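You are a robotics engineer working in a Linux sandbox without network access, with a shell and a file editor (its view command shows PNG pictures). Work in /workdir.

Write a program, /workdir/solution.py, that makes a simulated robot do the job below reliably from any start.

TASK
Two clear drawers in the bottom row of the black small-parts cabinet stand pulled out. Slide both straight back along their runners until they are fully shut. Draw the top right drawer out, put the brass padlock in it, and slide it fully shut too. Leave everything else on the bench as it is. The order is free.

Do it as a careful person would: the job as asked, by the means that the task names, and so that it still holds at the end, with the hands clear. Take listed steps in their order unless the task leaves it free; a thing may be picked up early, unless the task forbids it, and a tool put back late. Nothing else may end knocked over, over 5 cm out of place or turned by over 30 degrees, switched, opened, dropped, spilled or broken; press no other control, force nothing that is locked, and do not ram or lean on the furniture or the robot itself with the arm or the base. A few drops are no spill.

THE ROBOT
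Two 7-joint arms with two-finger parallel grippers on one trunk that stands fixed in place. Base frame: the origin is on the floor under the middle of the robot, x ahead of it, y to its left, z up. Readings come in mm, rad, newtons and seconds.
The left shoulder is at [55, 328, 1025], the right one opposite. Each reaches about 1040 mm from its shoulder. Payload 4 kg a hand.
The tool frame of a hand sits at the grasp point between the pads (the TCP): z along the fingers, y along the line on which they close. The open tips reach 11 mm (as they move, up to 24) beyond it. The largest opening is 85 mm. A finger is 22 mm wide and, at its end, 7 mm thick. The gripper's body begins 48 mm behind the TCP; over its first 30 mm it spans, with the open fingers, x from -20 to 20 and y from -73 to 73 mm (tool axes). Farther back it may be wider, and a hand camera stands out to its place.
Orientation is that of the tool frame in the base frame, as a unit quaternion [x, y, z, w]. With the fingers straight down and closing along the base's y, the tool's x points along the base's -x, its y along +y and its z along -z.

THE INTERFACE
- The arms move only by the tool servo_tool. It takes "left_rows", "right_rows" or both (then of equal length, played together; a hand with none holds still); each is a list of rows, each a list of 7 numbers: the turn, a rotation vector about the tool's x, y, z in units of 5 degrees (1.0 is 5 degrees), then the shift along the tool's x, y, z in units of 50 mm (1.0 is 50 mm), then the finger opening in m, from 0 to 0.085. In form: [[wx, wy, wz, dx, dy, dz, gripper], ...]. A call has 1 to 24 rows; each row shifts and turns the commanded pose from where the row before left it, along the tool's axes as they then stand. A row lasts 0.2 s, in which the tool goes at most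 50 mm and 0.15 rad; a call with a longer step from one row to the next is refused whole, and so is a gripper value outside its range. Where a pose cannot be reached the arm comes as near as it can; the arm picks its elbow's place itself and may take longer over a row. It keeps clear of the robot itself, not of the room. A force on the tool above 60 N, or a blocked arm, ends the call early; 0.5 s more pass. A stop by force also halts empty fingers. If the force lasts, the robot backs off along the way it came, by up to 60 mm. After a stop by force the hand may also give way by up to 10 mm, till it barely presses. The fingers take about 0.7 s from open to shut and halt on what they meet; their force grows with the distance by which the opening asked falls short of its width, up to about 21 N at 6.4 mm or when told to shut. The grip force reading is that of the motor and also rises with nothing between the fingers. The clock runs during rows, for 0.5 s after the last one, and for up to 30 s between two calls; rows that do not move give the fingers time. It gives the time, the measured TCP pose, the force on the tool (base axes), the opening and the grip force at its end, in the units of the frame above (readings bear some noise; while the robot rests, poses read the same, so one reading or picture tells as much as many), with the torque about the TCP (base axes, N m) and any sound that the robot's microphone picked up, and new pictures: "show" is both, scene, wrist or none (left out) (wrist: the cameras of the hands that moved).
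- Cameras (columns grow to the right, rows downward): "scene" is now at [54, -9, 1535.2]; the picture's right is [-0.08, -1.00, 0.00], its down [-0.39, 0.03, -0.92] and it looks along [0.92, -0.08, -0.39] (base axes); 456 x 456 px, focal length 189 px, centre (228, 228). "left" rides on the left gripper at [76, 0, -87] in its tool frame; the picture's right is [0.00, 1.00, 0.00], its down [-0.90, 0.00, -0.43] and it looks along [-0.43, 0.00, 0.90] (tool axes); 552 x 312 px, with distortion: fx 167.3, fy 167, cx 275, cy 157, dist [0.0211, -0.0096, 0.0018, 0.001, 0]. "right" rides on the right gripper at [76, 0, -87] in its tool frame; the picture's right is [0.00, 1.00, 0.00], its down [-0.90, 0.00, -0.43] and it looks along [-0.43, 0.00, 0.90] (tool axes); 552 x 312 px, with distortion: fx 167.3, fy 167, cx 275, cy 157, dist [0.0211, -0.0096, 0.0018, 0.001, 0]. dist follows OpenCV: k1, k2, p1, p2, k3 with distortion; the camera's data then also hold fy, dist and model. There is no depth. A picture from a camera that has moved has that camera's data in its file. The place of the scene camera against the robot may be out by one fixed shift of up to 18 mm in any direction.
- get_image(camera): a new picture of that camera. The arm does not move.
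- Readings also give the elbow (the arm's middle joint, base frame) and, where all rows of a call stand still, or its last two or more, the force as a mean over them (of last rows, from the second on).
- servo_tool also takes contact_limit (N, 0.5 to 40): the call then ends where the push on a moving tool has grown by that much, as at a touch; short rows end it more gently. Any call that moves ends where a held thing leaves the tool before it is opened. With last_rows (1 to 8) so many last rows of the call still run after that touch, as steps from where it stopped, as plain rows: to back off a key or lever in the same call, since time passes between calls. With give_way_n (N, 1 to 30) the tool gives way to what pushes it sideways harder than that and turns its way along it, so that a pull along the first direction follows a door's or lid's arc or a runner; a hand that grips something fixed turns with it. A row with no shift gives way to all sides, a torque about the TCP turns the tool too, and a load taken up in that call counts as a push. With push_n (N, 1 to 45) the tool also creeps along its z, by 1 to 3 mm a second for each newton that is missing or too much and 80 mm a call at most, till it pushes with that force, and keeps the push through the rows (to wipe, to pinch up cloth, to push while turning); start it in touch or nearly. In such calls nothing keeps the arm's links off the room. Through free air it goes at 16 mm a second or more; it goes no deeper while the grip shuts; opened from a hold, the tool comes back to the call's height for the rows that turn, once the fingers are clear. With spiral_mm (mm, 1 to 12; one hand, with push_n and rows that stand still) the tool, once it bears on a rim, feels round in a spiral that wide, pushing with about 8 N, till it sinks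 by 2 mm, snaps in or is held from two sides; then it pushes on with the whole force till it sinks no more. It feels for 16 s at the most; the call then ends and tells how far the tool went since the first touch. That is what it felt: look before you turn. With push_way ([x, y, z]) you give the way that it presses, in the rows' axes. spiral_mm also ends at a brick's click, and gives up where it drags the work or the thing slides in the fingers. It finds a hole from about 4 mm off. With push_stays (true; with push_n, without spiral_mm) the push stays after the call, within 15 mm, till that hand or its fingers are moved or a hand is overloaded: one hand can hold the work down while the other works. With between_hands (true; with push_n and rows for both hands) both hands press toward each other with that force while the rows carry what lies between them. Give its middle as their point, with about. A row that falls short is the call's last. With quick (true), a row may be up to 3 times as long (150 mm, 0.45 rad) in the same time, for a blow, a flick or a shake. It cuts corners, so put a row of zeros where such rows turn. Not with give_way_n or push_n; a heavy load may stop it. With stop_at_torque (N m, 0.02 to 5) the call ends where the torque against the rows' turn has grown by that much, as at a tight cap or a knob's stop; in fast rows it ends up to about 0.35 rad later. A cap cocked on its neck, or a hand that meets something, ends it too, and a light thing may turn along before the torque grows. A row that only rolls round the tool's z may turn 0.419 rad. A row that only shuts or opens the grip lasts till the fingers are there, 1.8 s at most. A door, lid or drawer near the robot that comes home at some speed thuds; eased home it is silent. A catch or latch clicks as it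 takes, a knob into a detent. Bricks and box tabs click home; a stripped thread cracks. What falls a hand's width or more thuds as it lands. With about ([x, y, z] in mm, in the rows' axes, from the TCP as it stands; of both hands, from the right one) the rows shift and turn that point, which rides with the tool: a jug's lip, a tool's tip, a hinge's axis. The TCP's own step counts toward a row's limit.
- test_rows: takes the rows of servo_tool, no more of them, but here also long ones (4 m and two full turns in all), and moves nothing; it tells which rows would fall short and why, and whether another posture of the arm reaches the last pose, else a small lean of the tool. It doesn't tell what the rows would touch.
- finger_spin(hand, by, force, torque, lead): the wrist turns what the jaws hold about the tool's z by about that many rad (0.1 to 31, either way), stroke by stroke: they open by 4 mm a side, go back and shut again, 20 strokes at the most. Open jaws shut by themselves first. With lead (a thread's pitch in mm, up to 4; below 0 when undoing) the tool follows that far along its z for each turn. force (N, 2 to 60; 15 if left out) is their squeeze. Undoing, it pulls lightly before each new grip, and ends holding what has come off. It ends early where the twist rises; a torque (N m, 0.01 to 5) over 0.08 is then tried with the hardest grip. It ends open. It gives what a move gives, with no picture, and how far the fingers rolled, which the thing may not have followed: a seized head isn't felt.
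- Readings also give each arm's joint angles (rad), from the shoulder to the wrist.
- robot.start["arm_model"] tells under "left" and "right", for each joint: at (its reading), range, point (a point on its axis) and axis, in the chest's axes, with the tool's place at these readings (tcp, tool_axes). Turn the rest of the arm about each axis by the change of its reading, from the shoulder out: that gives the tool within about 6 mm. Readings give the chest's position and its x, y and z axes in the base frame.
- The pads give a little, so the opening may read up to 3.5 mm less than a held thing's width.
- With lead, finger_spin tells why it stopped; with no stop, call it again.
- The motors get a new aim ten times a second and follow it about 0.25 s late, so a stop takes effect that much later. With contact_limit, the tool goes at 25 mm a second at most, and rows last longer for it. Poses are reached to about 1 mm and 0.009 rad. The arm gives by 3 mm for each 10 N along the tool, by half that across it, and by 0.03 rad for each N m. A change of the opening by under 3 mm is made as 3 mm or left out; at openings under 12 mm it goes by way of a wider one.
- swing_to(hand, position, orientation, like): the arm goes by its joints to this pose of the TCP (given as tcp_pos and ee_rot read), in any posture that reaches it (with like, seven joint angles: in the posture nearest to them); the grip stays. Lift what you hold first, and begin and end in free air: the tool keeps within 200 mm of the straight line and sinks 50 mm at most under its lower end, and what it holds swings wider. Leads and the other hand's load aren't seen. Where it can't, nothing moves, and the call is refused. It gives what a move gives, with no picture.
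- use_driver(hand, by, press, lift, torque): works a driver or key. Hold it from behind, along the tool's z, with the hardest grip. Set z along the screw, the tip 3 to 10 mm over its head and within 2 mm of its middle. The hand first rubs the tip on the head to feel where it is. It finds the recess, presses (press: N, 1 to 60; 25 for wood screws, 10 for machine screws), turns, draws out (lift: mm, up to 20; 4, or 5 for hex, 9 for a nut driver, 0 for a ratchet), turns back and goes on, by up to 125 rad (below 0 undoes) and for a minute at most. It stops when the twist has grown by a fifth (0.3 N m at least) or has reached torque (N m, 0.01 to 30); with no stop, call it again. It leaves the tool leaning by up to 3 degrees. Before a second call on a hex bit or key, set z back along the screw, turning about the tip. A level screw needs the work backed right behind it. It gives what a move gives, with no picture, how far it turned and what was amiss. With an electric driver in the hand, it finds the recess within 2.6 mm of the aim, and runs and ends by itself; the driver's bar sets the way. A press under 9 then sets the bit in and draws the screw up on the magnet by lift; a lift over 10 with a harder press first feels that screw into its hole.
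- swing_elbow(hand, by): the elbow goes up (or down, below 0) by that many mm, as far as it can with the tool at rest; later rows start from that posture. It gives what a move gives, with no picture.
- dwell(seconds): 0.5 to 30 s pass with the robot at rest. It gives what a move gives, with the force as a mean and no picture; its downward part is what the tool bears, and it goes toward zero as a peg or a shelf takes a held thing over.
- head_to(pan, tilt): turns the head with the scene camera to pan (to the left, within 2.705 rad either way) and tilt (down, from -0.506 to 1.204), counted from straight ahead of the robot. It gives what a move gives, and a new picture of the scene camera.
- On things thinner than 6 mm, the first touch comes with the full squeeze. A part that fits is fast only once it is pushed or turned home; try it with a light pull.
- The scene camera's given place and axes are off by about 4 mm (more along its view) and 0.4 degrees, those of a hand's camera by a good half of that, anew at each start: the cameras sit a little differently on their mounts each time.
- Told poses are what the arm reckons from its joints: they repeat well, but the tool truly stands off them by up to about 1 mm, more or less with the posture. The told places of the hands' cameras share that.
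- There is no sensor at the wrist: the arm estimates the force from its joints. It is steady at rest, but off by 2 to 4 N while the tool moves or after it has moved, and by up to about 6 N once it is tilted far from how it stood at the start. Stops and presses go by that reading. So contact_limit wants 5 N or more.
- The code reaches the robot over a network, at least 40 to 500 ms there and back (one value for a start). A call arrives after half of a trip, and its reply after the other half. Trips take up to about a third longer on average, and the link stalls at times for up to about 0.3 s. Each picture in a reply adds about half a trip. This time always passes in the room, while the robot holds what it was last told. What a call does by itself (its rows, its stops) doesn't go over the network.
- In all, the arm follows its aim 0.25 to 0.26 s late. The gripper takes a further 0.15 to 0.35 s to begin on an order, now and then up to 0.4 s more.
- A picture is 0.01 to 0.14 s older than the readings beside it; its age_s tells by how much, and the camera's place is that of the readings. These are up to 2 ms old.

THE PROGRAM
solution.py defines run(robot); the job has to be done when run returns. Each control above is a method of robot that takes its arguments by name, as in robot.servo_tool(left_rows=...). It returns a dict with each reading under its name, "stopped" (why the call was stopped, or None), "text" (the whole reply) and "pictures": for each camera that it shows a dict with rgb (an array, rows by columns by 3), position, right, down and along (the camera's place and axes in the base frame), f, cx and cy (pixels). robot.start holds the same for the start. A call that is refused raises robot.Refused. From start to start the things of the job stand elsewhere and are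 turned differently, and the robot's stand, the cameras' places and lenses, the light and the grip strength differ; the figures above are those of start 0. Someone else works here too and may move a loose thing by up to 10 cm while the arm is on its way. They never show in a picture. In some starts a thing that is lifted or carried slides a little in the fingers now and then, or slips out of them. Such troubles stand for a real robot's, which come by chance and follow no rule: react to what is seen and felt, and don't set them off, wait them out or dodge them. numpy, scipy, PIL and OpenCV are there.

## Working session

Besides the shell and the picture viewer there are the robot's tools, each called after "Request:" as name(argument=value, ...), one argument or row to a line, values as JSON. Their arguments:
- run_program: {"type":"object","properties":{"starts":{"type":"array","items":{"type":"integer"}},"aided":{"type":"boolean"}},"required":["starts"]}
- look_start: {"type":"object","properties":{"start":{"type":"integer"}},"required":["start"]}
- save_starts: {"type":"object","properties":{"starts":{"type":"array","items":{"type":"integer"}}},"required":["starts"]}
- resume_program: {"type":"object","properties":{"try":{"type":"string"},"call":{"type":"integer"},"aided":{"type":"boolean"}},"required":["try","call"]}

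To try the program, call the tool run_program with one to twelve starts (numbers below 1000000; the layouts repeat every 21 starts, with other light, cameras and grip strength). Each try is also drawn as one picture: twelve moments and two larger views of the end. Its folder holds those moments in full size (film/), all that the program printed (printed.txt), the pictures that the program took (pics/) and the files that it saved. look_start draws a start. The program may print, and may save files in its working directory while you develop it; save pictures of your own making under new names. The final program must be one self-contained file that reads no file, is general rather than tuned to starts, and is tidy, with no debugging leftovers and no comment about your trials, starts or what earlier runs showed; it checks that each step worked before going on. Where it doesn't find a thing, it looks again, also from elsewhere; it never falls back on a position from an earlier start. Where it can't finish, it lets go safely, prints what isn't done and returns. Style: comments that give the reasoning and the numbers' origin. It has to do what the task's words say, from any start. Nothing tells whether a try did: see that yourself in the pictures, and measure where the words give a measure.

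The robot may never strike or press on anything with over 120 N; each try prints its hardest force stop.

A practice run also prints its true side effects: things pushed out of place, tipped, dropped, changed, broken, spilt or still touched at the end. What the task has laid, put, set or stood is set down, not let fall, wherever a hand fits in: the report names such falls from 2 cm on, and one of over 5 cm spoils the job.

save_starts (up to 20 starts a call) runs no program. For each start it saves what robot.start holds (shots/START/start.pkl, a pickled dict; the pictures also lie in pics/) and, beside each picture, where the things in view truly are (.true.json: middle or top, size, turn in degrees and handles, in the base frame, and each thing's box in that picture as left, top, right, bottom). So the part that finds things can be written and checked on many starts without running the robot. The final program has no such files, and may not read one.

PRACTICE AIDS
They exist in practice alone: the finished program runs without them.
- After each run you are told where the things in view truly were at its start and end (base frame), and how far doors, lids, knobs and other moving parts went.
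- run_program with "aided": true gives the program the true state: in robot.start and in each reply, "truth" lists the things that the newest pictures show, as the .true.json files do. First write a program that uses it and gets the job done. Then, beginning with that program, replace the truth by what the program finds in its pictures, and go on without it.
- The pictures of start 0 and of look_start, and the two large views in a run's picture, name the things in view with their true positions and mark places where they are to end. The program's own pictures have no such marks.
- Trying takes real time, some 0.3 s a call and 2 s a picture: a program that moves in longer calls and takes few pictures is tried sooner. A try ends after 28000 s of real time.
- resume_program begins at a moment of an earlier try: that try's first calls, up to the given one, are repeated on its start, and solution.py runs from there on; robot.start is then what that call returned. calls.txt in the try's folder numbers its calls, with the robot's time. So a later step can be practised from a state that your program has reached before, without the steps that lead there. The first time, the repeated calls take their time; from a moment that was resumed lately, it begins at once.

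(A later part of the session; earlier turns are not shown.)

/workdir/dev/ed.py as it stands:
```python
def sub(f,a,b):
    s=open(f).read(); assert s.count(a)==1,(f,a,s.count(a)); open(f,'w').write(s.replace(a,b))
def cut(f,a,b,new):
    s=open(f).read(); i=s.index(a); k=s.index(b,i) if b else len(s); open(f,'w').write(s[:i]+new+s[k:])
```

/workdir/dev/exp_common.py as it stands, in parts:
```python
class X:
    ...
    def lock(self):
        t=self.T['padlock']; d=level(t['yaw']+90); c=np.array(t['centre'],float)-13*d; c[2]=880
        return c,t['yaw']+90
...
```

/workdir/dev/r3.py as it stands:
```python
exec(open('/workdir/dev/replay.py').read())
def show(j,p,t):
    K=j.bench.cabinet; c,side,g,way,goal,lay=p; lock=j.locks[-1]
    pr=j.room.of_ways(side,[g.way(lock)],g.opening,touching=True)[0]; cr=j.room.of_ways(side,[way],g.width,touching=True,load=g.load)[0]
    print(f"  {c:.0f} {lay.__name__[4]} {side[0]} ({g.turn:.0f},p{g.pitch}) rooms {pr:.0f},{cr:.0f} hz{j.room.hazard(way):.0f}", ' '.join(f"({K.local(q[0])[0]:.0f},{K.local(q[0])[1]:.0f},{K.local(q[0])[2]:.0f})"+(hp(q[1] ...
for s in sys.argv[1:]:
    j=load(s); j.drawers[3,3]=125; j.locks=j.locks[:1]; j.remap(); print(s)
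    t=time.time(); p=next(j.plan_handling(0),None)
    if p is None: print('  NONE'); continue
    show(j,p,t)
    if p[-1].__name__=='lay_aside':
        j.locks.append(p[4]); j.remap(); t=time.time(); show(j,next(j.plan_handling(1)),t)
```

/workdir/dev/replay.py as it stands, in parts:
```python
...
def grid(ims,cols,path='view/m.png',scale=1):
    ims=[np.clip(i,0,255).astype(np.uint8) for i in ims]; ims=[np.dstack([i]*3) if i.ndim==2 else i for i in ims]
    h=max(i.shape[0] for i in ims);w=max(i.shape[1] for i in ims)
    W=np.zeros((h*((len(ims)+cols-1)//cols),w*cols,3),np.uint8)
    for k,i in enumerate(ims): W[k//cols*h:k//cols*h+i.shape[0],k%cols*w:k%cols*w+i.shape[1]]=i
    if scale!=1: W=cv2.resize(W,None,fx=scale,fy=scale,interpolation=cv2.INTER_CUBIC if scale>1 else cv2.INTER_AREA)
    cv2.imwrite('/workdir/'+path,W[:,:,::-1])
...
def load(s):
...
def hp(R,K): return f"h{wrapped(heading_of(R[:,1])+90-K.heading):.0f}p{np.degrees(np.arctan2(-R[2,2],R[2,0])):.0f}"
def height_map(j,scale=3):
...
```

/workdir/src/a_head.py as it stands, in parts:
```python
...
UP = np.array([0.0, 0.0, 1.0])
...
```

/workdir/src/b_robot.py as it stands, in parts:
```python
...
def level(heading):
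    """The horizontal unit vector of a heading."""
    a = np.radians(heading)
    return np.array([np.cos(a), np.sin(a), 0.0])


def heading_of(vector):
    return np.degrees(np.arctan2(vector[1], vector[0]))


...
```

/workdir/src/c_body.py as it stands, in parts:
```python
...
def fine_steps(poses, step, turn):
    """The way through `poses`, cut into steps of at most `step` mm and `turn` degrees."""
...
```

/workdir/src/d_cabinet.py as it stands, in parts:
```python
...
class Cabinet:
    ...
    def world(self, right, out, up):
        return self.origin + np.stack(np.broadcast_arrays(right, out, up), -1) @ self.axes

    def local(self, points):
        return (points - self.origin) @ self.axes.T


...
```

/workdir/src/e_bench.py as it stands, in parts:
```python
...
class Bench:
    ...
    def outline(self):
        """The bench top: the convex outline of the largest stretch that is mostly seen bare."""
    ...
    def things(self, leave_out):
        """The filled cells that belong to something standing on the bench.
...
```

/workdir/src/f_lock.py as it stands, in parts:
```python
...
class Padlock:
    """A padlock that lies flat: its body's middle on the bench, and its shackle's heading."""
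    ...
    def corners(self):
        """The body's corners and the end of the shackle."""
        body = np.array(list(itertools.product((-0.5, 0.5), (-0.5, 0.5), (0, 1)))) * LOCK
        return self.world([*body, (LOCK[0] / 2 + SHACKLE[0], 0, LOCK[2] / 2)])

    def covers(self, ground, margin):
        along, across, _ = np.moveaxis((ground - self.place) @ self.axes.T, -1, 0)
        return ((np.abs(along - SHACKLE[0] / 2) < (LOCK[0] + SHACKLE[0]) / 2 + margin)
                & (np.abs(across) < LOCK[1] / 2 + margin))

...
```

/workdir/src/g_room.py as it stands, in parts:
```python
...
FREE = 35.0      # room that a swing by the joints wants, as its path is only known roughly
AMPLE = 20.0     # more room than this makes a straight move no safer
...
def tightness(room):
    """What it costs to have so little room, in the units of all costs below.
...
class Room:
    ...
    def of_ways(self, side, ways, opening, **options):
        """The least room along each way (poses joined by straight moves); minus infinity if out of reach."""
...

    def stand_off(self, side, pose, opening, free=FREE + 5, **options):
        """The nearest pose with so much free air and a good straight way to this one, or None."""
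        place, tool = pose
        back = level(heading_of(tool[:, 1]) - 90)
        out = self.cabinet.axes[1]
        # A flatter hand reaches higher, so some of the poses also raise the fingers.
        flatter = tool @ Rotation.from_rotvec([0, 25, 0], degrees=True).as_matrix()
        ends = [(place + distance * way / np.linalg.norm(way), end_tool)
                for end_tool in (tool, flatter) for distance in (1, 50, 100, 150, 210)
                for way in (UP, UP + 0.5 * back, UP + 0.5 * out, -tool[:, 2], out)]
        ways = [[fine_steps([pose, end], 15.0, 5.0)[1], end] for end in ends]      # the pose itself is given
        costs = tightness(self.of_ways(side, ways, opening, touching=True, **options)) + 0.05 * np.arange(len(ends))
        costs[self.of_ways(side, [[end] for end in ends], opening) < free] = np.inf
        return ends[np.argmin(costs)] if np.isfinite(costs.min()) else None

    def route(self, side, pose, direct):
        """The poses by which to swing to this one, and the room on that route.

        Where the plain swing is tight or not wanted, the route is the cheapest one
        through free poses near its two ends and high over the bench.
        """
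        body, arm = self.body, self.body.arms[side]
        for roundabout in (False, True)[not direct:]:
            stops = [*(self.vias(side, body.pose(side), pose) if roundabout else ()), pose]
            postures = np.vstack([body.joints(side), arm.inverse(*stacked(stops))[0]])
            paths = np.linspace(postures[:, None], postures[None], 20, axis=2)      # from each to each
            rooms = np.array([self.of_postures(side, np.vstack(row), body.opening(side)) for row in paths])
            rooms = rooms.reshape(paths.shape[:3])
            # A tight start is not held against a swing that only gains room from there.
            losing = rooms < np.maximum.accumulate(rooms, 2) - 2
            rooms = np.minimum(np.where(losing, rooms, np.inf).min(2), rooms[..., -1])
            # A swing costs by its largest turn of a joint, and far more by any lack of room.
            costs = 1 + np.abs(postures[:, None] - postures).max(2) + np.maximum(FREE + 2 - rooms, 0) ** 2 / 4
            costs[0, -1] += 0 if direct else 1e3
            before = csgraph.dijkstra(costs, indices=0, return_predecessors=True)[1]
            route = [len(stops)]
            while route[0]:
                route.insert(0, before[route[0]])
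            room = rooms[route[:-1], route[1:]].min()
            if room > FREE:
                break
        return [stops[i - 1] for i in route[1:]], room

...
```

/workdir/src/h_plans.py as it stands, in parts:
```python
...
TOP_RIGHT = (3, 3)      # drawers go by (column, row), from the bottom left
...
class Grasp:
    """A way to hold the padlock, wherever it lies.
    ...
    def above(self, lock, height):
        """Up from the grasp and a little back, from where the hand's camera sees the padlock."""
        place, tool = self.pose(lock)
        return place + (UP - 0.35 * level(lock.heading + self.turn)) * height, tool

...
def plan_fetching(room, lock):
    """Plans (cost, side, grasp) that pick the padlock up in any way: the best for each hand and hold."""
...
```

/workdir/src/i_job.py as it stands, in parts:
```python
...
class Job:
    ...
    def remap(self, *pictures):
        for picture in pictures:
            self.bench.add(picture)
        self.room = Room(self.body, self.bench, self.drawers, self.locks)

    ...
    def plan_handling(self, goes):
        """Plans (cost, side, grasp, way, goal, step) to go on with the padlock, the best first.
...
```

Request:
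run_program(
  starts=[140,144,147,152,155,159],
)

```text
start 140: the program ran to its end; ended at 552 s after 197 calls; force stops 0; side effects: none; picture: runs/026_start140/film.png
truly, at the start (base frame, mm): bottom left fixings cabinet drawer middle [900.0, -171.0, 909.0], slid to 100.0 (shut 0.0, open 125.0); bottom second fixings cabinet drawer middle [832.0, -240.0, 909.0], slid to 100.0 (shut 0.0, open 125.0); top right fixings cabinet drawer middle [765.0, -448.0, 1128.0], slid to 0.0 (shut 0.0, open 125.0); padlock middle [957.0, 192.0, 887.0], turned 92.0 degrees; torch middle [458.0, -133.0, 902.0], turned -130.0 degrees; safety goggles middle [629.0, -105.0, 917.0], turned -115.0 degrees; second right fixings cabinet drawer middle [765.0, -448.0, 1055.0], slid to 0.0 (shut 0.0, open 125.0); third right fixings cabinet drawer middle [765.0, -448.0, 982.0], slid to 0.0 (shut 0.0, open 125.0)
truly, at the end (base frame, mm): bottom left fixings cabinet drawer middle [971.0, -242.0, 909.0], slid to -0.0 (shut 0.0, open 125.0); bottom second fixings cabinet drawer middle [903.0, -311.0, 909.0], slid to -0.0 (shut 0.0, open 125.0); top right fixings cabinet drawer middle [765.0, -448.0, 1128.0], slid to -0.0 (shut 0.0, open 125.0); padlock middle [753.0, -422.0, 1118.0], turned -141.0 degrees; top right fixings cabinet drawer inside top [767.0, -449.0, 1111.0], turned -135.0 degrees
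truly, parts that move: bottom left fixings cabinet drawer slides from 0 (shut) to 125 (open) mm: 100 at the start, -0 to 100 on the way, -0 at the end; bottom second fixings cabinet drawer slides from 0 (shut) to 125 (open) mm: 100 at the start, -0 to 100 on the way, -0 at the end; top right fixings cabinet drawer slides from 0 (shut) to 125 (open) mm: 0 at the start, 0 to 124.8 on the way, -0 at the end; second right fixings cabinet drawer slides from 0 (shut) to 125 (open) mm: 0 at the start, 0 to 0 on the way, 0 at the end; third right fixings cabinet drawer slides from 0 (shut) to 125 (open) mm: 0 at the start, 0 to 0 on the way, 0 at the end; second third fixings cabinet drawer slides from 0 (shut) to 125 (open) mm: 0 at the start, 0 to 0 on the way, 0 at the end; top third fixings cabinet drawer slides from 0 (shut) to 125 (open) mm: 0 at the start, 0 to 0 on the way, 0 at the end; third third fixings cabinet drawer slides from 0 (shut) to 125 (open) mm: 0 at the start, 0 to 0 on the way, 0 at the end

start 144: the program ran to its end; ended at 722 s after 270 calls; force stops 0; side effects: padlock was dropped, not set down; picture: runs/026_start144/film.png
truly, at the start (base frame, mm): bottom left fixings cabinet drawer middle [908.0, -35.0, 909.0], slid to 100.0 (shut 0.0, open 125.0); bottom second fixings cabinet drawer middle [908.0, -132.0, 909.0], slid to 100.0 (shut 0.0, open 125.0); top right fixings cabinet drawer middle [1008.0, -326.0, 1128.0], slid to 0.0 (shut 0.0, open 125.0); padlock middle [789.0, 288.0, 887.0], turned -71.0 degrees; top right fixings cabinet drawer inside top [1010.0, -326.0, 1111.0], turned -90.0 degrees; torch middle [568.0, -320.0, 902.0], turned -85.0 degrees; pencil middle [498.0, 200.0, 884.0], turned -75.0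 degrees; seventeen millimetre socket middle [598.0, 380.0, 902.0], turned 60.0 degrees; thirteen millimetre socket middle [598.0, 420.0, 902.0], turned 30.0 degrees; eight millimetre socket middle [598.0, 460.0, 902.0], turned 0.0 degrees; safety goggles middle [669.0, -179.0, 917.0], turned -70.0 degrees; spring clamp middle [689.0, 395.0, 892.0], turned -100.0 degrees; mug middle [618.0, 60.0, 927.0], turned -60.0 degrees; tape measure middle [728.0, 180.0, 913.0], turned -40.0 degrees
truly, at the end (base frame, mm): bottom left fixings cabinet drawer middle [1008.0, -34.0, 909.0], slid to -0.0 (shut 0.0, open 125.0); bottom second fixings cabinet drawer middle [1008.0, -132.0, 909.0], slid to -0.0 (shut 0.0, open 125.0); top right fixings cabinet drawer middle [982.0, -326.0, 1128.0], slid to 25.6 (shut 0.0, open 125.0); padlock middle [932.0, -323.0, 1141.0], turned -171.0 degrees; top right fixings cabinet drawer inside top [984.0, -326.0, 1111.0], turned -90.0 degrees
truly, parts that move: bottom left fixings cabinet drawer slides from 0 (shut) to 125 (open) mm: 100 at the start, -0 to 100 on the way, -0 at the end; bottom second fixings cabinet drawer slides from 0 (shut) to 125 (open) mm: 100 at the start, -0 to 100 on the way, -0 at the end; top right fixings cabinet drawer slides from 0 (shut) to 125 (open) mm: 0 at the start, 0 to 124.8 on the way, 25.6 at the end; second third fixings cabinet drawer slides from 0 (shut) to 125 (open) mm: 0 at the start, 0 to 0 on the way, 0 at the end; top third fixings cabinet drawer slides from 0 (shut) to 125 (open) mm: 0 at the start, 0 to 0 on the way, 0 at the end; second second fixings cabinet drawer slides from 0 (shut) to 125 (open) mm: 0 at the start, 0 to 0 on the way, 0 at the end; top second fixings cabinet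 drawer slides from 0 (shut) to 125 (open) mm: 0 at the start, 0 to 0 on the way, 0 at the end; third third fixings cabinet drawer slides from 0 (shut) to 125 (open) mm: 0 at the start, 0 to 0 on the way, 0 at the end
Not done - shutting the top right drawer: it does not go home

start 147: the program ran to its end; ended at 404 s after 126 calls; force stops 0; side effects: none; picture: runs/026_start147/film.png
truly, at the start (base frame, mm): bottom left fixings cabinet drawer middle [900.0, -101.0, 909.0], slid to 100.0 (shut 0.0, open 125.0); bottom second fixings cabinet drawer middle [832.0, -169.0, 909.0], slid to 100.0 (shut 0.0, open 125.0); top right fixings cabinet drawer middle [765.0, -377.0, 1128.0], slid to 0.0 (shut 0.0, open 125.0); padlock middle [870.0, 272.0, 887.0], turned 134.0 degrees; top right fixings cabinet drawer inside top [767.0, -378.0, 1111.0], turned -135.0 degrees; second right fixings cabinet drawer middle [765.0, -377.0, 1055.0], slid to 0.0 (shut 0.0, open 125.0); third right fixings cabinet drawer middle [765.0, -377.0, 982.0], slid to 0.0 (shut 0.0, open 125.0); top third fixings cabinet drawer middle [834.0, -309.0, 1128.0], slid to 0.0 (shut 0.0, open 125.0); second third fixings cabinet drawer middle [834.0, -309.0, 1055.0], slid to 0.0 (shut 0.0, open 125.0); bottom right fixings cabinet drawer middle [765.0, -377.0, 909.0], slid to 0.0 (shut 0.0, open 125.0); torch middle [458.0, -62.0, 902.0], turned -130.0 degrees; third third fixings cabinet drawer middle [834.0, -309.0, 982.0], slid to 0.0 (shut 0.0, open 125.0); folding rule middle [872.0, -278.0, 1197.0], turned -137.0 degrees; safety goggles middle [629.0, -34.0, 917.0], turned -115.0 degrees; bottom third fixings cabinet drawer middle [834.0, -309.0, 909.0],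 slid to 0.0 (shut 0.0, open 125.0); top second fixings cabinet drawer middle [903.0, -240.0, 1128.0], slid to 0.0 (shut 0.0, open 125.0)
truly, at the end (base frame, mm): bottom left fixings cabinet drawer middle [971.0, -171.0, 909.0], slid to -0.0 (shut 0.0, open 125.0); bottom second fixings cabinet drawer middle [903.0, -240.0, 909.0], slid to -0.0 (shut 0.0, open 125.0); top right fixings cabinet drawer middle [765.0, -377.0, 1128.0], slid to -0.0 (shut 0.0, open 125.0); padlock middle [742.0, -357.0, 1118.0], turned 120.0 degrees
truly, parts that move: bottom left fixings cabinet drawer slides from 0 (shut) to 125 (open) mm: 100 at the start, -0 to 100 on the way, -0 at the end; bottom second fixings cabinet drawer slides from 0 (shut) to 125 (open) mm: 100 at the start, -0 to 100 on the way, -0 at the end; top right fixings cabinet drawer slides from 0 (shut) to 125 (open) mm: 0 at the start, 0 to 124.8 on the way, -0 at the end; second right fixings cabinet drawer slides from 0 (shut) to 125 (open) mm: 0 at the start, 0 to 0 on the way, 0 at the end; third right fixings cabinet drawer slides from 0 (shut) to 125 (open) mm: 0 at the start, 0 to 0 on the way, 0 at the end; top third fixings cabinet drawer slides from 0 (shut) to 125 (open) mm: 0 at the start, 0 to 0 on the way, 0 at the end; second third fixings cabinet drawer slides from 0 (shut) to 125 (open) mm: 0 at the start, 0 to 0 on the way, 0 at the end; bottom right fixings cabinet drawer slides from 0 (shut) to 125 (open) mm: 0 at the start, 0 to 0 on the way, 0 at the end

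start 152: the program ran to its end; ended at 663 s after 244 calls; force stops 0; side effects: padlock was dropped, not set down; picture: runs/026_start152/film.png
truly, at the start (base frame, mm): bottom left fixings cabinet drawer middle [908.0, -135.0, 909.0], slid to 100.0 (shut 0.0, open 125.0); bottom second fixings cabinet drawer middle [908.0, -232.0, 909.0], slid to 100.0 (shut 0.0, open 125.0); top right fixings cabinet drawer middle [1008.0, -426.0, 1128.0], slid to 0.0 (shut 0.0, open 125.0); padlock middle [638.0, 92.0, 887.0], turned 90.0 degrees; torch middle [568.0, -420.0, 902.0], turned -85.0 degrees; thirteen millimetre socket middle [598.0, 320.0, 902.0], turned 30.0 degrees; eight millimetre socket middle [598.0, 360.0, 902.0], turned 0.0 degrees; seventeen millimetre socket middle [598.0, 280.0, 902.0], turned 60.0 degrees; safety goggles middle [669.0, -279.0, 917.0], turned -70.0 degrees; pencil middle [535.0, 100.0, 884.0], turned -75.0 degrees; spring clamp middle [726.0, 295.0, 892.0], turned -100.0 degrees; wooden mallet middle [695.0, 620.0, 910.0], turned -88.0 degrees
truly, at the end (base frame, mm): bottom left fixings cabinet drawer middle [1008.0, -135.0, 909.0], slid to -0.0 (shut 0.0, open 125.0); bottom second fixings cabinet drawer middle [1008.0, -232.0, 909.0], slid to -0.0 (shut 0.0, open 125.0); top right fixings cabinet drawer middle [1008.0, -426.0, 1128.0], slid to -0.0 (shut 0.0, open 125.0); padlock middle [1006.0, -425.0, 1118.0], turned -80.0 degrees; top right fixings cabinet drawer inside top [1010.0, -426.0, 1111.0], turned -90.0 degrees
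truly, parts that move: bottom left fixings cabinet drawer slides from 0 (shut) to 125 (open) mm: 100 at the start, -0 to 100 on the way, -0 at the end; bottom second fixings cabinet drawer slides from 0 (shut) to 125 (open) mm: 100 at the start, -0 to 100 on the way, -0 at the end; top right fixings cabinet drawer slides from 0 (shut) to 125 (open) mm: 0 at the start, 0 to 124.8 on the way, -0 at the end; second third fixings cabinet drawer slides from 0 (shut) to 125 (open) mm: 0 at the start, 0 to 0 on the way, 0 at the end; second second fixings cabinet drawer slides from 0 (shut) to 125 (open) mm: 0 at the start, 0 to 0 on the way, 0 at the end; top third fixings cabinet drawer slides from 0 (shut) to 125 (open) mm: 0 at the start, 0 to 0 on the way, 0 at the end; top second fixings cabinet drawer slides from 0 (shut) to 125 (open) mm: 0 at the start, 0 to 0 on the way, 0 at the end; third third fixings cabinet drawer slides from 0 (shut) to 125 (open) mm: 0 at the start, 0 to 0 on the way, 0 at the end

start 155: the program ran to its end; ended at 600 s after 221 calls; force stops 0; side effects: none; picture: runs/026_start155/film.png
truly, at the start (base frame, mm): bottom left fixings cabinet drawer middle [900.0, -30.0, 909.0], slid to 100.0 (shut 0.0, open 125.0); bottom second fixings cabinet drawer middle [832.0, -99.0, 909.0], slid to 100.0 (shut 0.0, open 125.0); top right fixings cabinet drawer middle [765.0, -306.0, 1128.0], slid to 0.0 (shut 0.0, open 125.0); padlock middle [868.0, 296.0, 887.0], turned 25.0 degrees; top right fixings cabinet drawer inside top [767.0, -308.0, 1111.0], turned -135.0 degrees; second right fixings cabinet drawer middle [765.0, -306.0, 1055.0], slid to 0.0 (shut 0.0, open 125.0); torch middle [458.0, 8.0, 902.0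], turned -130.0 degrees; third right fixings cabinet drawer middle [765.0, -306.0, 982.0], slid to 0.0 (shut 0.0, open 125.0); safety goggles middle [629.0, 36.0, 917.0], turned -115.0 degrees
truly, at the end (base frame, mm): bottom left fixings cabinet drawer middle [971.0, -101.0, 909.0], slid to -0.0 (shut 0.0, open 125.0); bottom second fixings cabinet drawer middle [903.0, -169.0, 909.0], slid to -0.0 (shut 0.0, open 125.0); top right fixings cabinet drawer middle [765.0, -306.0, 1128.0], slid to -0.0 (shut 0.0, open 125.0); padlock middle [746.0, -290.0, 1118.0], turned 45.0 degrees; top right fixings cabinet drawer inside top [767.0, -308.0, 1111.0], turned -135.0 degrees
truly, parts that move: bottom left fixings cabinet drawer slides from 0 (shut) to 125 (open) mm: 100 at the start, -0 to 100 on the way, -0 at the end; bottom second fixings cabinet drawer slides from 0 (shut) to 125 (open) mm: 100 at the start, -0 to 100 on the way, -0 at the end; top right fixings cabinet drawer slides from 0 (shut) to 125 (open) mm: 0 at the start, 0 to 124.8 on the way, -0 at the end; second right fixings cabinet drawer slides from 0 (shut) to 125 (open) mm: 0 at the start, 0 to 0 on the way, 0 at the end; third right fixings cabinet drawer slides from 0 (shut) to 125 (open) mm: 0 at the start, 0 to 0 on the way, 0 at the end; second third fixings cabinet drawer slides from 0 (shut) to 125 (open) mm: 0 at the start, 0 to 0 on the way, 0 at the end; top third fixings cabinet drawer slides from 0 (shut) to 125 (open) mm: 0 at the start, 0 to 0 on the way, 0 at the end; third third fixings cabinet drawer slides from 0 (shut) to 125 (open) mm: 0 at the start, 0 to 0 on the way, 0 at the end

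start 159: the program ran to its end; ended at 292 s after 79 calls; force stops 0; side effects: none; picture: runs/026_start159/film.png
truly, at the start (base frame, mm): bottom left fixings cabinet drawer middle [658.0, 516.0, 909.0], slid to 100.0 (shut 0.0, open 125.0); bottom second fixings cabinet drawer middle [658.0, 419.0, 909.0], slid to 100.0 (shut 0.0, open 125.0); top right fixings cabinet drawer middle [758.0, 225.0, 1128.0], slid to 0.0 (shut 0.0, open 125.0); padlock middle [451.0, 920.0, 887.0], turned 114.0 degrees; pencil middle [348.0, 804.0, 884.0], turned -75.0 degrees; mug middle [468.0, 664.0, 927.0], turned -60.0 degrees; seventeen millimetre socket middle [348.0, 930.0, 902.0], turned 60.0 degrees; safety goggles middle [419.0, 371.0, 917.0], turned -70.0 degrees; thirteen millimetre socket middle [348.0, 970.0, 902.0], turned 30.0 degrees
truly, at the end (base frame, mm): bottom left fixings cabinet drawer middle [758.0, 516.0, 909.0], slid to -0.0 (shut 0.0, open 125.0); bottom second fixings cabinet drawer middle [758.0, 419.0, 909.0], slid to -0.0 (shut 0.0, open 125.0); top right fixings cabinet drawer middle [758.0, 225.0, 1128.0], slid to -0.0 (shut 0.0, open 125.0); padlock middle [646.0, 351.0, 887.0], turned 111.0 degrees; top right fixings cabinet drawer inside top [760.0, 225.0, 1111.0], turned -90.0 degrees
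truly, parts that move: bottom left fixings cabinet drawer slides from 0 (shut) to 125 (open) mm: 100 at the start, -0 to 100 on the way, -0 at the end; bottom second fixings cabinet drawer slides from 0 (shut) to 125 (open) mm: 100 at the start, -0 to 100 on the way, -0 at the end; top right fixings cabinet drawer slides from 0 (shut) to 125 (open) mm: 0 at the start, 0 to 124.8 on the way, -0 at the end; top third fixings cabinet drawer slides from 0 (shut) to 125 (open) mm: 0 at the start, 0 to 0 on the way, 0 at the end; top second fixings cabinet drawer slides from 0 (shut) to 125 (open) mm: 0 at the start, 0 to 0 on the way, 0 at the end; second second fixings cabinet drawer slides from 0 (shut) to 125 (open) mm: 0 at the start, 0 to 0 on the way, 0 at the end; second third fixings cabinet drawer slides from 0 (shut) to 125 (open) mm: 0 at the start, 0 to 0 on the way, 0 at the end; third second fixings cabinet drawer slides from 0 (shut) to 125 (open) mm: 0 at the start, 0 to 0 on the way, 0 at the end
Not done - putting the padlock in the top right drawer: no hand can get at the padlock
```

```bash
cd /workdir && python dev/brief.py 026 | sed 's/ !rooms([^)]*)//g; s/ gl[0-9.]*//g'; tail -22 runs/026_start144/trace.txt | cut -c1-200; tail -22 runs/026_start159/trace.txt | cut -c1-200
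```

```text
026_start140 cab(z879.2,-44.8,0.88) SS see(-450,232,-178:0.76) see(-451,232,-180:0.93) pull !around(30>28) !plan(81a;9s) pick l(170,p30,o56) rest([-195 265 ],160) see(-194,265,160:0.89) !plan(18i;1s) pick r(180,p30,o62) drawer !DROP[-56 102 65] see(-54,105,141:0.91) !plan(19i;1s) pick r(180,p45,o62) drawer <thud> !DROP[ 21 75 281] see(17,95,54:0.47) see(16,92,140:0.75) !plan(18i;1s) pick r(180,p45,o62) drawer <thud> !DROP[ 21 76 204] see(3,60,91:0.66) !plan(54a;6s) pick l(190,p30,o67) rest([-195 265 ],160) see(-195,262,160:0.90) !plan(17i;1s) pick r(180,p30,o62) drawer !DROP[130 68 353] IN shut[3,3] <c>
026_start144 cab(z879.4,-0.4,0.87) SS see(-464,161,18:0.61) see(-465,162,18:0.95) pull !plan(36a;21s) pick l(0,p65,o62) rest([-230 125 ],20) see(-232,124,21:0.92) !plan(21i;1s) pick r(0,p30,o62) drawer <thud> !DROP[ 21 88 236] see.. up(4,110,78:0.77) TIP([ 4 4 109 5],78) see(8,88,-14:0.88) !plan(24i;2s) pick r(0,p65,o62) MISS see(-82,61,-14:0.80) !plan(21i;1s) pick r(0,p30,o62) drawer !DROP[ 20 85 140] see(22,64,3:0.70) !plan(24i;1s) pick r(0,p45,o62) drawer <thud> !DROP[ 21 87 313] see(1,46,-129:0.60) see(1,46,-129:0.69) !plan(66a;24s) pick r(90,p37,o84) rest([-160 90 ],240) see(-159,88,-122:0.88) !plan(22i;1s) pick r(180,p30,o62) drawer !DROP[21 86 82] see(33,130,-120:0.89) !plan(80a;12s) pick r(90,p65,o84) rest([-125 125 ],240) see(-123,123,-123:0.87) !plan(24i;1s) pick r(180,p45,o62) drawer <thud> !DROP[110 73 352] IN shut[3,3]
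026_start147 cab(z877.7,-45.1,0.89) SS see(-400,314,-136:0.76) see(-398,313,-137:0.97) pull !plan(54a;14s) pick l(170,p55,o67) rest([-125 335 ],100) see(-125,334,100:0.95) !plan(26i;18s) pick l(180,p95,o62) drawer !DROP[20 85 65] see(53,53,149:0.56) see(54,50,149:0.71) !plan(18i;0s) pick r(180,p37,o62) drawer !DROP[109 70 355] IN shut[3,3] <c>
026_start152 cab(z879.9,0.3,0.88) SS see(-377,282,-180:0.70) see(-377,282,-179:0.98) pull !plan(43i;27s) pick r(180,p75,o62) drawer <thud, thud> !DROP[ 74 73 350] NOT-IN see(96,140,52:0.96) !plan(28i;14s) pick r(0,p30,o62) drawer <thud> !DROP[ 21 83 180] see(20,85,1:0.91) !plan(24i;1s) pick r(0,p65,o62) MISS see(2,140,-0:0.94) !plan(25i;1s) pick r(0,p75,o62) drawer <thud> !DROP[ 20 86 314] see(63,34,-94:0.80) !plan(69a;5s) pick r(90,p30,o84) rest([120 195 ],320) see(120,196,-41:0.92) !plan(25i;1s) pick r(0,p75,o62) drawer <thud, thud> !DROP[ 39 82 352] see(89,57,-63:0.80) !plan(72a;11s) pick r(42,p45,o76) rest([50 55 ],320) see(50,56,-40:0.73) !plan(23i;1s) pick r(0,p30,o62) drawer <thud> !DROP[ 20 86 216] see(36,95,20:0.93) !plan(26i;0s) pick r(0,p65,o62) drawer IN shut[3,3] <c>
026_start155 cab(z880.2,-44.5,0.88) SS see(-351,263,116:0.60) see(-350,263,116:0.97) pull !around(12>12) !plan(55a;16s) pick l(190,p37,o67) rest([-160 335 ],140) see(-160,334,143:0.94) !plan(22i;2s) pick l(180,p95,o62) drawer <thud> !DROP[ 18 83 260] see(106,156,-154:0.86) !plan(24i;2s) pick r(180,p30,o62) drawer <thud> !DROP[143 204 105] see(147,245,-157:0.89) !plan(20i;1s) pick l(180,p95,o62) drawer SLIP[155.  248.1  29.2] !DROP[155 248 29] see(161,250,-150:0.92) !plan(20i;1s) pick l(180,p95,o62) drawer !DROP[21 84 83] see(32,133,-177:0.73) !plan(40i;1s) ! route r 1 room 35 from [193.7 173.1 147.6]h63p36 to [ 54.2 202.7 115.5]h47p60 pick r(180,p85,o62) drawer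 <thud> !DROP[146 215 217] see(164,256,33:0.89) !plan(23i;2s) pick l(180,p95,o62) drawer SLIP[145.9 210.7 286.8] <thud> NOT-IN see(142,258,136:0.92) !plan(40i;1s) pick l(180,p95,o62) drawer IN shut[3,3] <c>
026_start159 cab(z877.4,-0.1,0.84) SS see(-554,223,-155:0.64) see(-552,223,-155:0.98) pull !plan(42i;37s) pick l(180,p55,o62) drawer <thud> !DROP[ 21 85 252] see(24,50,20:0.74) !plan(35i;17s) !plan(44a;18s) !plan(45a;18s) !plan(46a;18s) !plan(52a;18s) !plan(54a;18s) !plan(74a;19s) shut[3,3] <c>
  . play r False tip[-121.3  123.9    8.2]h59p45 w62.4 F[ 2.1 -1.9  1.2] right hand): the force on the tool changed b  t=636.1
  . grip r 40.00 tip[-124.4  122.3   10.4]h59p45 w40.0 F[ 0.2 -1.2  0.4]   t=639.3
 -> pick True
 lay_in_drawer right G(turn180,p45,o62) [[-102.   136.8   50.8]h58p45,[-96.1 140.6  70.8]h58p45,[-37.8 119.8  72.9]h29p44,[20.5 99.1 75. ]h0p43,[ 20.5  99.1 364.4]h0p43,[145.5  79.1 364.4]h0p43] [[145
  . grip r 62.40 tip[109.8  73.  352.2]h-0p43 w62.4 F[ 0.3  0.5 -0.8]  ['heard: thud'] t=650.0
!DROP[110 73 352]
 -> lay_in_drawer False
 padlock_in_drawer t=651.0
  . grip r 85.30 tip[146.7 149.6 356.9]h1p56 w85.3 F[-0.5  0.8  0.3]   t=655.4
 -> padlock_in_drawer True
shut [3,3] t=669.1
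 . grip r 0.00 tip[ 94.4 144.8 329.9]h-29p47 w0.0 F[-1.9  2.2 -2.5]   t=673.9
 . play r False tip[145.4 103.7 264.1]h-0p25 w0.0 F[-0.1  0.9  0.3] right hand): the force on the tool changed b  t=685.1
 . play r False tip[146.   43.7 262.3]h-0p25 w0.0 F[-3.5  0.1 -0.5] (right hand): the force on the tool changed   t=690.5
 . play r False tip[146.2  44.  261.2]h-0p25 w0.0 F[-2.  -0.4  1.1] right hand): the force on the tool changed b  t=691.8
 . play r False tip[145.2  42.  264.8]h0p15 w0.0 F[-1.8  0.3 -2.9] right hand): the force on the tool changed b  t=699.4
 . play r False tip[145.1  41.9 264.6]h0p15 w0.0 F[-2.5 -0.5 -0.8] right hand): the force on the tool changed b  t=700.8
 . play r False tip[145.1  41.7 264.8]h0p15 w0.0 F[-2.7  0.1  0. ] right hand): the force on the tool changed b  t=702.1
 . play r False tip[145.6  42.  264.3]h0p35 w0.0 F[-1.6 -0.5 -0.3] right hand): the force on the tool changed b  t=713.6
 . play r False tip[145.4  41.1 265.7]h0p35 w0.0 F[-2.7  0.5  1.3] right hand): the force on the tool changed b  t=715.0
 . play r False tip[145.3  40.5 266.5]h-0p35 w0.0 F[-1.4  0.5  1.5] right hand): the force on the tool changed b  t=716.4
end t 721.8 cpu 197 MB 335
  . grip l 40.00 tip[-552.8  223.8   10.6]h25p55 w40.0 F[ 1.1 -0.2 -0.2]   t=211.5
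 -> pick True
 lay_in_drawer left G(turn180,p55,o62) [[-542.1  244.5   51.9]h25p55,[-532.6  265.1  116.9]h25p55,[-532.6  265.1  166.9]h25p55,[-276.9  111.8  168.4]h12p60,[ 20.5  92.1 170. ]h0p65,[ 20.5  92.1 369.5]
  . grip l 62.40 tip[ 21.   84.9 251.5]h0p65 w62.4 F[ 0.  -0.9 -0.1]  ['heard: thud'] t=224.1
!DROP[ 21 85 252]
 -> lay_in_drawer False
 . grip l 85.30 tip[ 24.4 164.3 155.8]h2p67 w85.3 F[ 1.2 -0.4 -0.1]   t=232.1
 * find_padlocks [[L([23.7 49.7],20),0.74],[L([ 40.8 299.6],-46),0.23],[L([-365.9  227.8],-81),0.21],[L([-39.6 315. ],8),0.11]]
 !plan(35i;17s)
 . grip l 62.40 tip[ 24.3 161.3 148.8]h2p67 w62.4 F[ 1.4 -0.3 -0.1]   t=258.3
 !plan(44a;18s)
 !plan(45a;18s)
 !plan(46a;18s)
 !plan(52a;18s)
 !plan(54a;18s)
 !plan(74a;19s)
shut [3,3] t=258.3
 . grip l 0.00 tip[ 24.1 159.  143.5]h2p67 w0.0 F[ 1.5 -0.3  0. ]   t=263.0
 . play l False tip[145.5  13.5 264.4]h0p25 w0.0 F[0.5 0.7 1.6] (left hand): the force on the tool changed b ['heard: click'] t=279.4
 . play l False tip[145.4  13.4 264.6]h0p25 w0.0 F[0.1 0.2 1.8] left hand): the force on the tool changed by  t=280.9
 . play l False tip[145.2  13.4 264.4]h0p25 w0.0 F[-2.3  1.2  2.5] left hand): the force on the tool changed by  t=282.4
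end t 291.8 cpu 108 MB 316
```

```bash
cd /workdir && cat > /tmp/v.py <<'EOF'
exec(open('dev/replay.py').read())
j=load(159); K=j.bench.cabinet; j.drawers[TOP_RIGHT]=125; j.remap(); lock=j.locks[-1]; room=j.room
print(K.origin,K.local(lock.place),lock.heading)
for cost,side,g,way,goal,lay in j.plan_handling(1):
    pose=g.above(lock,90)
    print(round(cost),side,g.turn,g.pitch,g.opening,K.local(pose[0]),hp(pose[1],K),'room',room.of_ways(side,[[pose]],g.opening,touching=True),room.of_ways(side,[[pose]],g.opening), room.stand_off(side,pose,g.opening) is not None, [room.stand_off(side,pose,g.opening,f) is not None for f in (35,30,25,20)])
print([(round(c),s,g.turn,g.pitch) for c,s,g in plan_fetching(room,lock)])
grid([height_map(j)],1)
EOF
python /tmp/v.py
```

```text
[680.7 372.5 877.4] [23.7 49.7  0. ] 20.15985768313675
35 left 0.0 30 62.0 [ 38.8  90.7 112.8] h20p30 room [29.7] [29.7] False [False, True, True, True]
44 left 0 30 62.0 [ 37.8  87.8 112.8] h20p30 room [26.9] [26.9] False [False, True, True, True]
45 left 0 30 62.0 [ 37.8  87.8 112.8] h20p30 room [26.9] [26.9] False [False, True, True, True]
46 left 0 30 62.0 [ 37.8  87.8 112.8] h20p30 room [26.9] [26.9] False [False, True, True, True]
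52 left 0 30 62.0 [ 37.8  87.8 112.8] h20p30 room [26.9] [26.9] False [False, True, True, True]
54 left 0 30 62.0 [ 37.8  87.8 112.8] h20p30 room [26.9] [26.9] False [False, True, True, True]
74 left 0 30 62.0 [ 37.8  87.8 112.8] h20p30 room [26.9] [26.9] False [False, True, True, True]
[(3, 'left', 0, 30), (6, 'left', -42, 55)]
```

View /workdir/view/m.png

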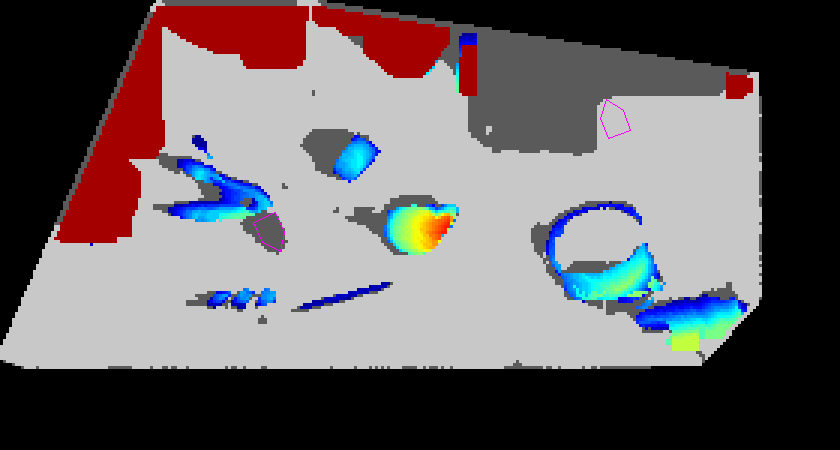

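```bash
cd /workdir/src && cat > /tmp/e1.py <<'EOF'
exec(open('/workdir/dev/ed.py').read())
cut('g_room.py','''    def stand_off(self''','''    def route(self''','''    def stand_off(self, side, pose, opening, free=FREE + 5, **options):
        """The nearest pose with so much free air, or else the most, and a straight way to this one; or None."""
        place, tool = pose
        back = level(heading_of(tool[:, 1]) - 90)
        right, out, _ = self.cabinet.axes
        # A flatter hand reaches higher, so some of the poses also raise the fingers.
        flatter = tool @ Rotation.from_rotvec([0, 25, 0], degrees=True).as_matrix()
        ends = [(place + distance * way / np.linalg.norm(way), end_tool)
                for end_tool in (tool, flatter) for distance in (1, 50, 100, 150, 210)
                for way in (UP, UP + 0.5 * back, UP + 0.5 * out, -tool[:, 2], out, UP + out - right, UP + out + right)]
        ways = [[fine_steps([pose, end], 15.0, 5.0)[1], end] for end in ends]      # the pose itself is given
        costs = tightness(self.of_ways(side, ways, opening, touching=True, **options)) + 0.035 * np.arange(len(ends))
        rooms = self.of_ways(side, [[end] for end in ends], opening)
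        costs += np.where(rooms > AMPLE, 30 * np.maximum(free - rooms, 0), np.inf)
        return ends[np.argmin(costs)] if np.isfinite(costs.min()) else None

''')
EOF
python /tmp/e1.py && cd .. && cat dev/r6.py && python /tmp/v.py
```

```text
exec(open('/workdir/dev/r3.py').read().split('for s in sys.argv')[0])
rng=np.random.default_rng(int(sys.argv[1])); n=int(sys.argv[2]); box=eval(sys.argv[3])
for s in sys.argv[4:]:
    j=load(s); j.drawers[3,3]=125; base=list(j.locks); K=j.bench.cabinet; j.remap(); solid=j.room.things.any(2)
    k=0
    while k<n:
        r,o,h=rng.uniform(*box[:2]),rng.uniform(*box[2:]),rng.uniform(-180,180)
        lock=Padlock(K.world(r,o,0),K.heading+h)
        if K.local(lock.corners())[:,1].min()<1 or (lock.covers(j.bench.ground,3)&(solid|~j.bench.outline())).any(): continue
        k+=1; j.locks=base+[lock]; j.remap(); t=time.time(); p=next(j.plan_handling(1),None)
        print(s,f'L({r:.0f},{o:.0f},{h:.0f})',end='')
        if p is None: print('  NONE',len(plan_fetching(j.room,lock))); continue
        c,side,g,way,goal,lay=p
        pr=j.room.of_ways(side,[g.way(lock)],g.opening,touching=True)[0]; cr=j.room.of_ways(side,[way],g.width,touching=True,load=g.load)[0]
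        so=j.room.stand_off(side,g.above(lock,90),g.opening)
        print(f"  {c:.0f} {lay.__name__[4]} {side[0]} ({g.turn:.0f},p{g.pitch}) rooms {pr:.0f},{cr:.0f} hz{j.room.hazard(way):.0f} {time.time()-t:.0f}s", '' if so else 'NO STANDOFF',flush=True)
[680.7 372.5 877.4] [23.7 49.7  0. ] 20.15985768313675
35 left 0.0 30 62.0 [ 38.8  90.7 112.8] h20p30 room [29.7] [29.7] True [True, True, True, True]
44 left 0 30 62.0 [ 37.8  87.8 112.8] h20p30 room [26.9] [26.9] True [True, True, True, True]
45 left 0 30 62.0 [ 37.8  87.8 112.8] h20p30 room [26.9] [26.9] True [True, True, True, True]
46 left 0 30 62.0 [ 37.8  87.8 112.8] h20p30 room [26.9] [26.9] True [True, True, True, True]
52 left 0 30 62.0 [ 37.8  87.8 112.8] h20p30 room [26.9] [26.9] True [True, True, True, True]
54 left 0 30 62.0 [ 37.8  87.8 112.8] h20p30 room [26.9] [26.9] True [True, True, True, True]
74 left 0 30 62.0 [ 37.8  87.8 112.8] h20p30 room [26.9] [26.9] True [True, True, True, True]
[(3, 'left', 0, 30), (6, 'left', -42, 55)]
```

```bash
cd /workdir && cat > dev/r7.py <<'EOF'
exec(open('/workdir/dev/replay.py').read())
rng=np.random.default_rng(int(sys.argv[1])); n=int(sys.argv[2]); box=eval(sys.argv[3]); tot=bad=0
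for s in sys.argv[4:]:
    j=load(s); j.drawers={(3,3):125}; base=[l for l in j.locks[:2]]; K=j.bench.cabinet; j.locks=base; j.remap(); solid=j.room.things.any(2)
    k=0; out=[]
    while k<n:
        r,o,h=rng.normal(box[0],box[1]),rng.normal(box[2],box[3]),rng.uniform(-180,180)
        lock=Padlock(K.world(r,o,0),K.heading+h)
        if K.local(lock.corners())[:,1].min()<1 or (lock.covers(j.bench.ground,3)&(solid|~j.bench.outline())).any(): continue
        k+=1; j.locks=base+[lock]; j.remap(); F=plan_fetching(j.room,lock); tot+=1
        tag=f'L({r:.0f},{o:.0f},{h:.0f})'
        if not F: out.append(tag+'NONE'); bad+=1; continue
        c,side,g=F[0]
        so=j.room.stand_off(side,g.above(lock,90),g.opening)
        if so is None: out.append(tag+'NOSTAND'); bad+=1; continue
        rr=j.room.route(side,so,True)[1]
        if c>30 or rr<30: out.append(tag+f'c{c:.0f}r{rr:.0f}')
    print(s,int(s)%21,*out,flush=True)
print(bad,'of',tot)
EOF
(python dev/r7.py 1 20 "(30,70,80,70)" 140 141 142 143 144 145 146 147 148 149 > /tmp/a.txt 2>&1 & python dev/r7.py 2 20 "(30,70,80,70)" 150 151 152 153 154 155 156 157 158 159 118 > /tmp/b.txt 2>&1; wait; cat /tmp/a.txt /tmp/b.txt)
```

```text
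Still running in the background as job /tmp/bash_jobs.1000/f33c60d79456 (pid 6513).
```

```bash
cat /tmp/a.txt /tmp/b.txt
```

```text
140 14
141 15
142 16 L(7,84,-128)c7r16 L(83,57,-132)c3r30
143 17
144 18
145 19 L(134,45,-143)NONE
146 20
147 0 L(97,60,116)c36r49
148 1
149 2
1 of 200
150 3
151 4
152 5 L(90,27,-160)NONE
153 6 L(124,43,48)NONE
154 7 L(127,48,-104)NONE
155 8
156 9 L(121,91,23)c2r25 L(198,45,-109)c5r24
157 10 L(79,72,-87)c10r-112 L(31,40,-122)c8r16 L(68,35,-47)c10r17
158 11
159 12 L(126,25,-89)NONE L(139,30,-151)NONE
118 13 L(95,27,-109)NONE
6 of 220
```

```bash
cd /workdir && cat > /tmp/v2.py <<'EOF'
exec(open('dev/replay.py').read())
cases=[(145,134,45,-143),(152,90,27,-160),(153,124,43,48),(154,127,48,-104),(159,126,25,-89),(159,139,30,-151),(118,95,27,-109),(157,79,72,-87),(157,31,40,-122),(142,7,84,-128)]
for s,r,o,h in cases:
    j=load(s); j.drawers={(3,3):125}; K=j.bench.cabinet; lock=Padlock(K.world(r,o,0),K.heading+h); j.locks=j.locks[:2]+[lock]; j.remap()
    f=lambda: [(round(c),sd[0],g.turn,g.pitch) for c,sd,g in plan_fetching(j.room,lock)[:3]]
    a=f(); w=Grasp.way; Grasp.way=lambda self,l:[self.above(l,25),self.pose(l)]; b=f(); Grasp.way=w
    j.drawers.clear(); c=f()
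    print(s,r,o,h,a,'low',b,'shut',c)
EOF
python /tmp/v2.py
```

```text
145 134 45 -143 [] low [(1, 'l', 180, 45), (1, 'r', 180, 45), (8, 'l', 100, 30)] shut [(1, 'l', 180, 45), (1, 'r', 180, 45), (8, 'l', 113, 55)]
152 90 27 -160 [] low [(4, 'r', 170, 45)] shut [(4, 'r', 170, 45)]
153 124 43 48 [] low [(5, 'r', -10, 30), (6, 'r', -42, 45), (9, 'r', -67, 37)] shut [(5, 'r', -10, 30), (6, 'r', -42, 55), (9, 'r', -67, 37)]
154 127 48 -104 [] low [(3, 'r', 90, 45), (4, 'l', 90, 37), (8, 'r', 113, 45)] shut [(3, 'r', 90, 55), (4, 'l', 90, 37), (8, 'r', 113, 55)]
159 126 25 -89 [] low [(3, 'l', 90, 45), (3, 'r', 90, 45), (9, 'l', 113, 30)] shut [(3, 'l', 90, 45), (3, 'r', 90, 45), (9, 'l', 113, 30)]
159 139 30 -151 [] low [(1, 'l', 180, 30), (1, 'r', 180, 30), (12, 'l', 123, 45)] shut [(4, 'l', 170, 45), (4, 'r', 170, 45), (12, 'l', 123, 45)]
118 95 27 -109 [] low [(4, 'l', 90, 37), (8, 'r', 100, 37), (8, 'l', 113, 45)] shut [(4, 'l', 90, 37), (8, 'l', 113, 55), (8, 'r', 113, 45)]
157 79 72 -87 [(10, 'r', 67, 45), (11, 'l', 67, 37)] low [(3, 'l', 90, 45), (3, 'r', 90, 45), (8, 'l', 113, 45)] shut [(3, 'r', 90, 55), (3, 'l', 90, 45), (8, 'r', 67, 55)]
157 31 40 -122 [(8, 'r', 113, 45), (9, 'l', 113, 37), (11, 'l', 100, 30)] low [(8, 'r', 113, 55), (9, 'l', 113, 37), (11, 'l', 100, 30)] shut [(8, 'r', 113, 45), (9, 'l', 113, 37), (11, 'l', 100, 30)]
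142 7 84 -128 [(7, 'r', 100, 55), (8, 'l', 170, 30), (8, 'r', 170, 30)] low [(0, 'r', 180, 45), (3, 'r', 90, 55), (5, 'l', 170, 37)] shut [(0, 'r', 180, 55), (5, 'l', 170, 37), (7, 'r', 100, 55)]
```

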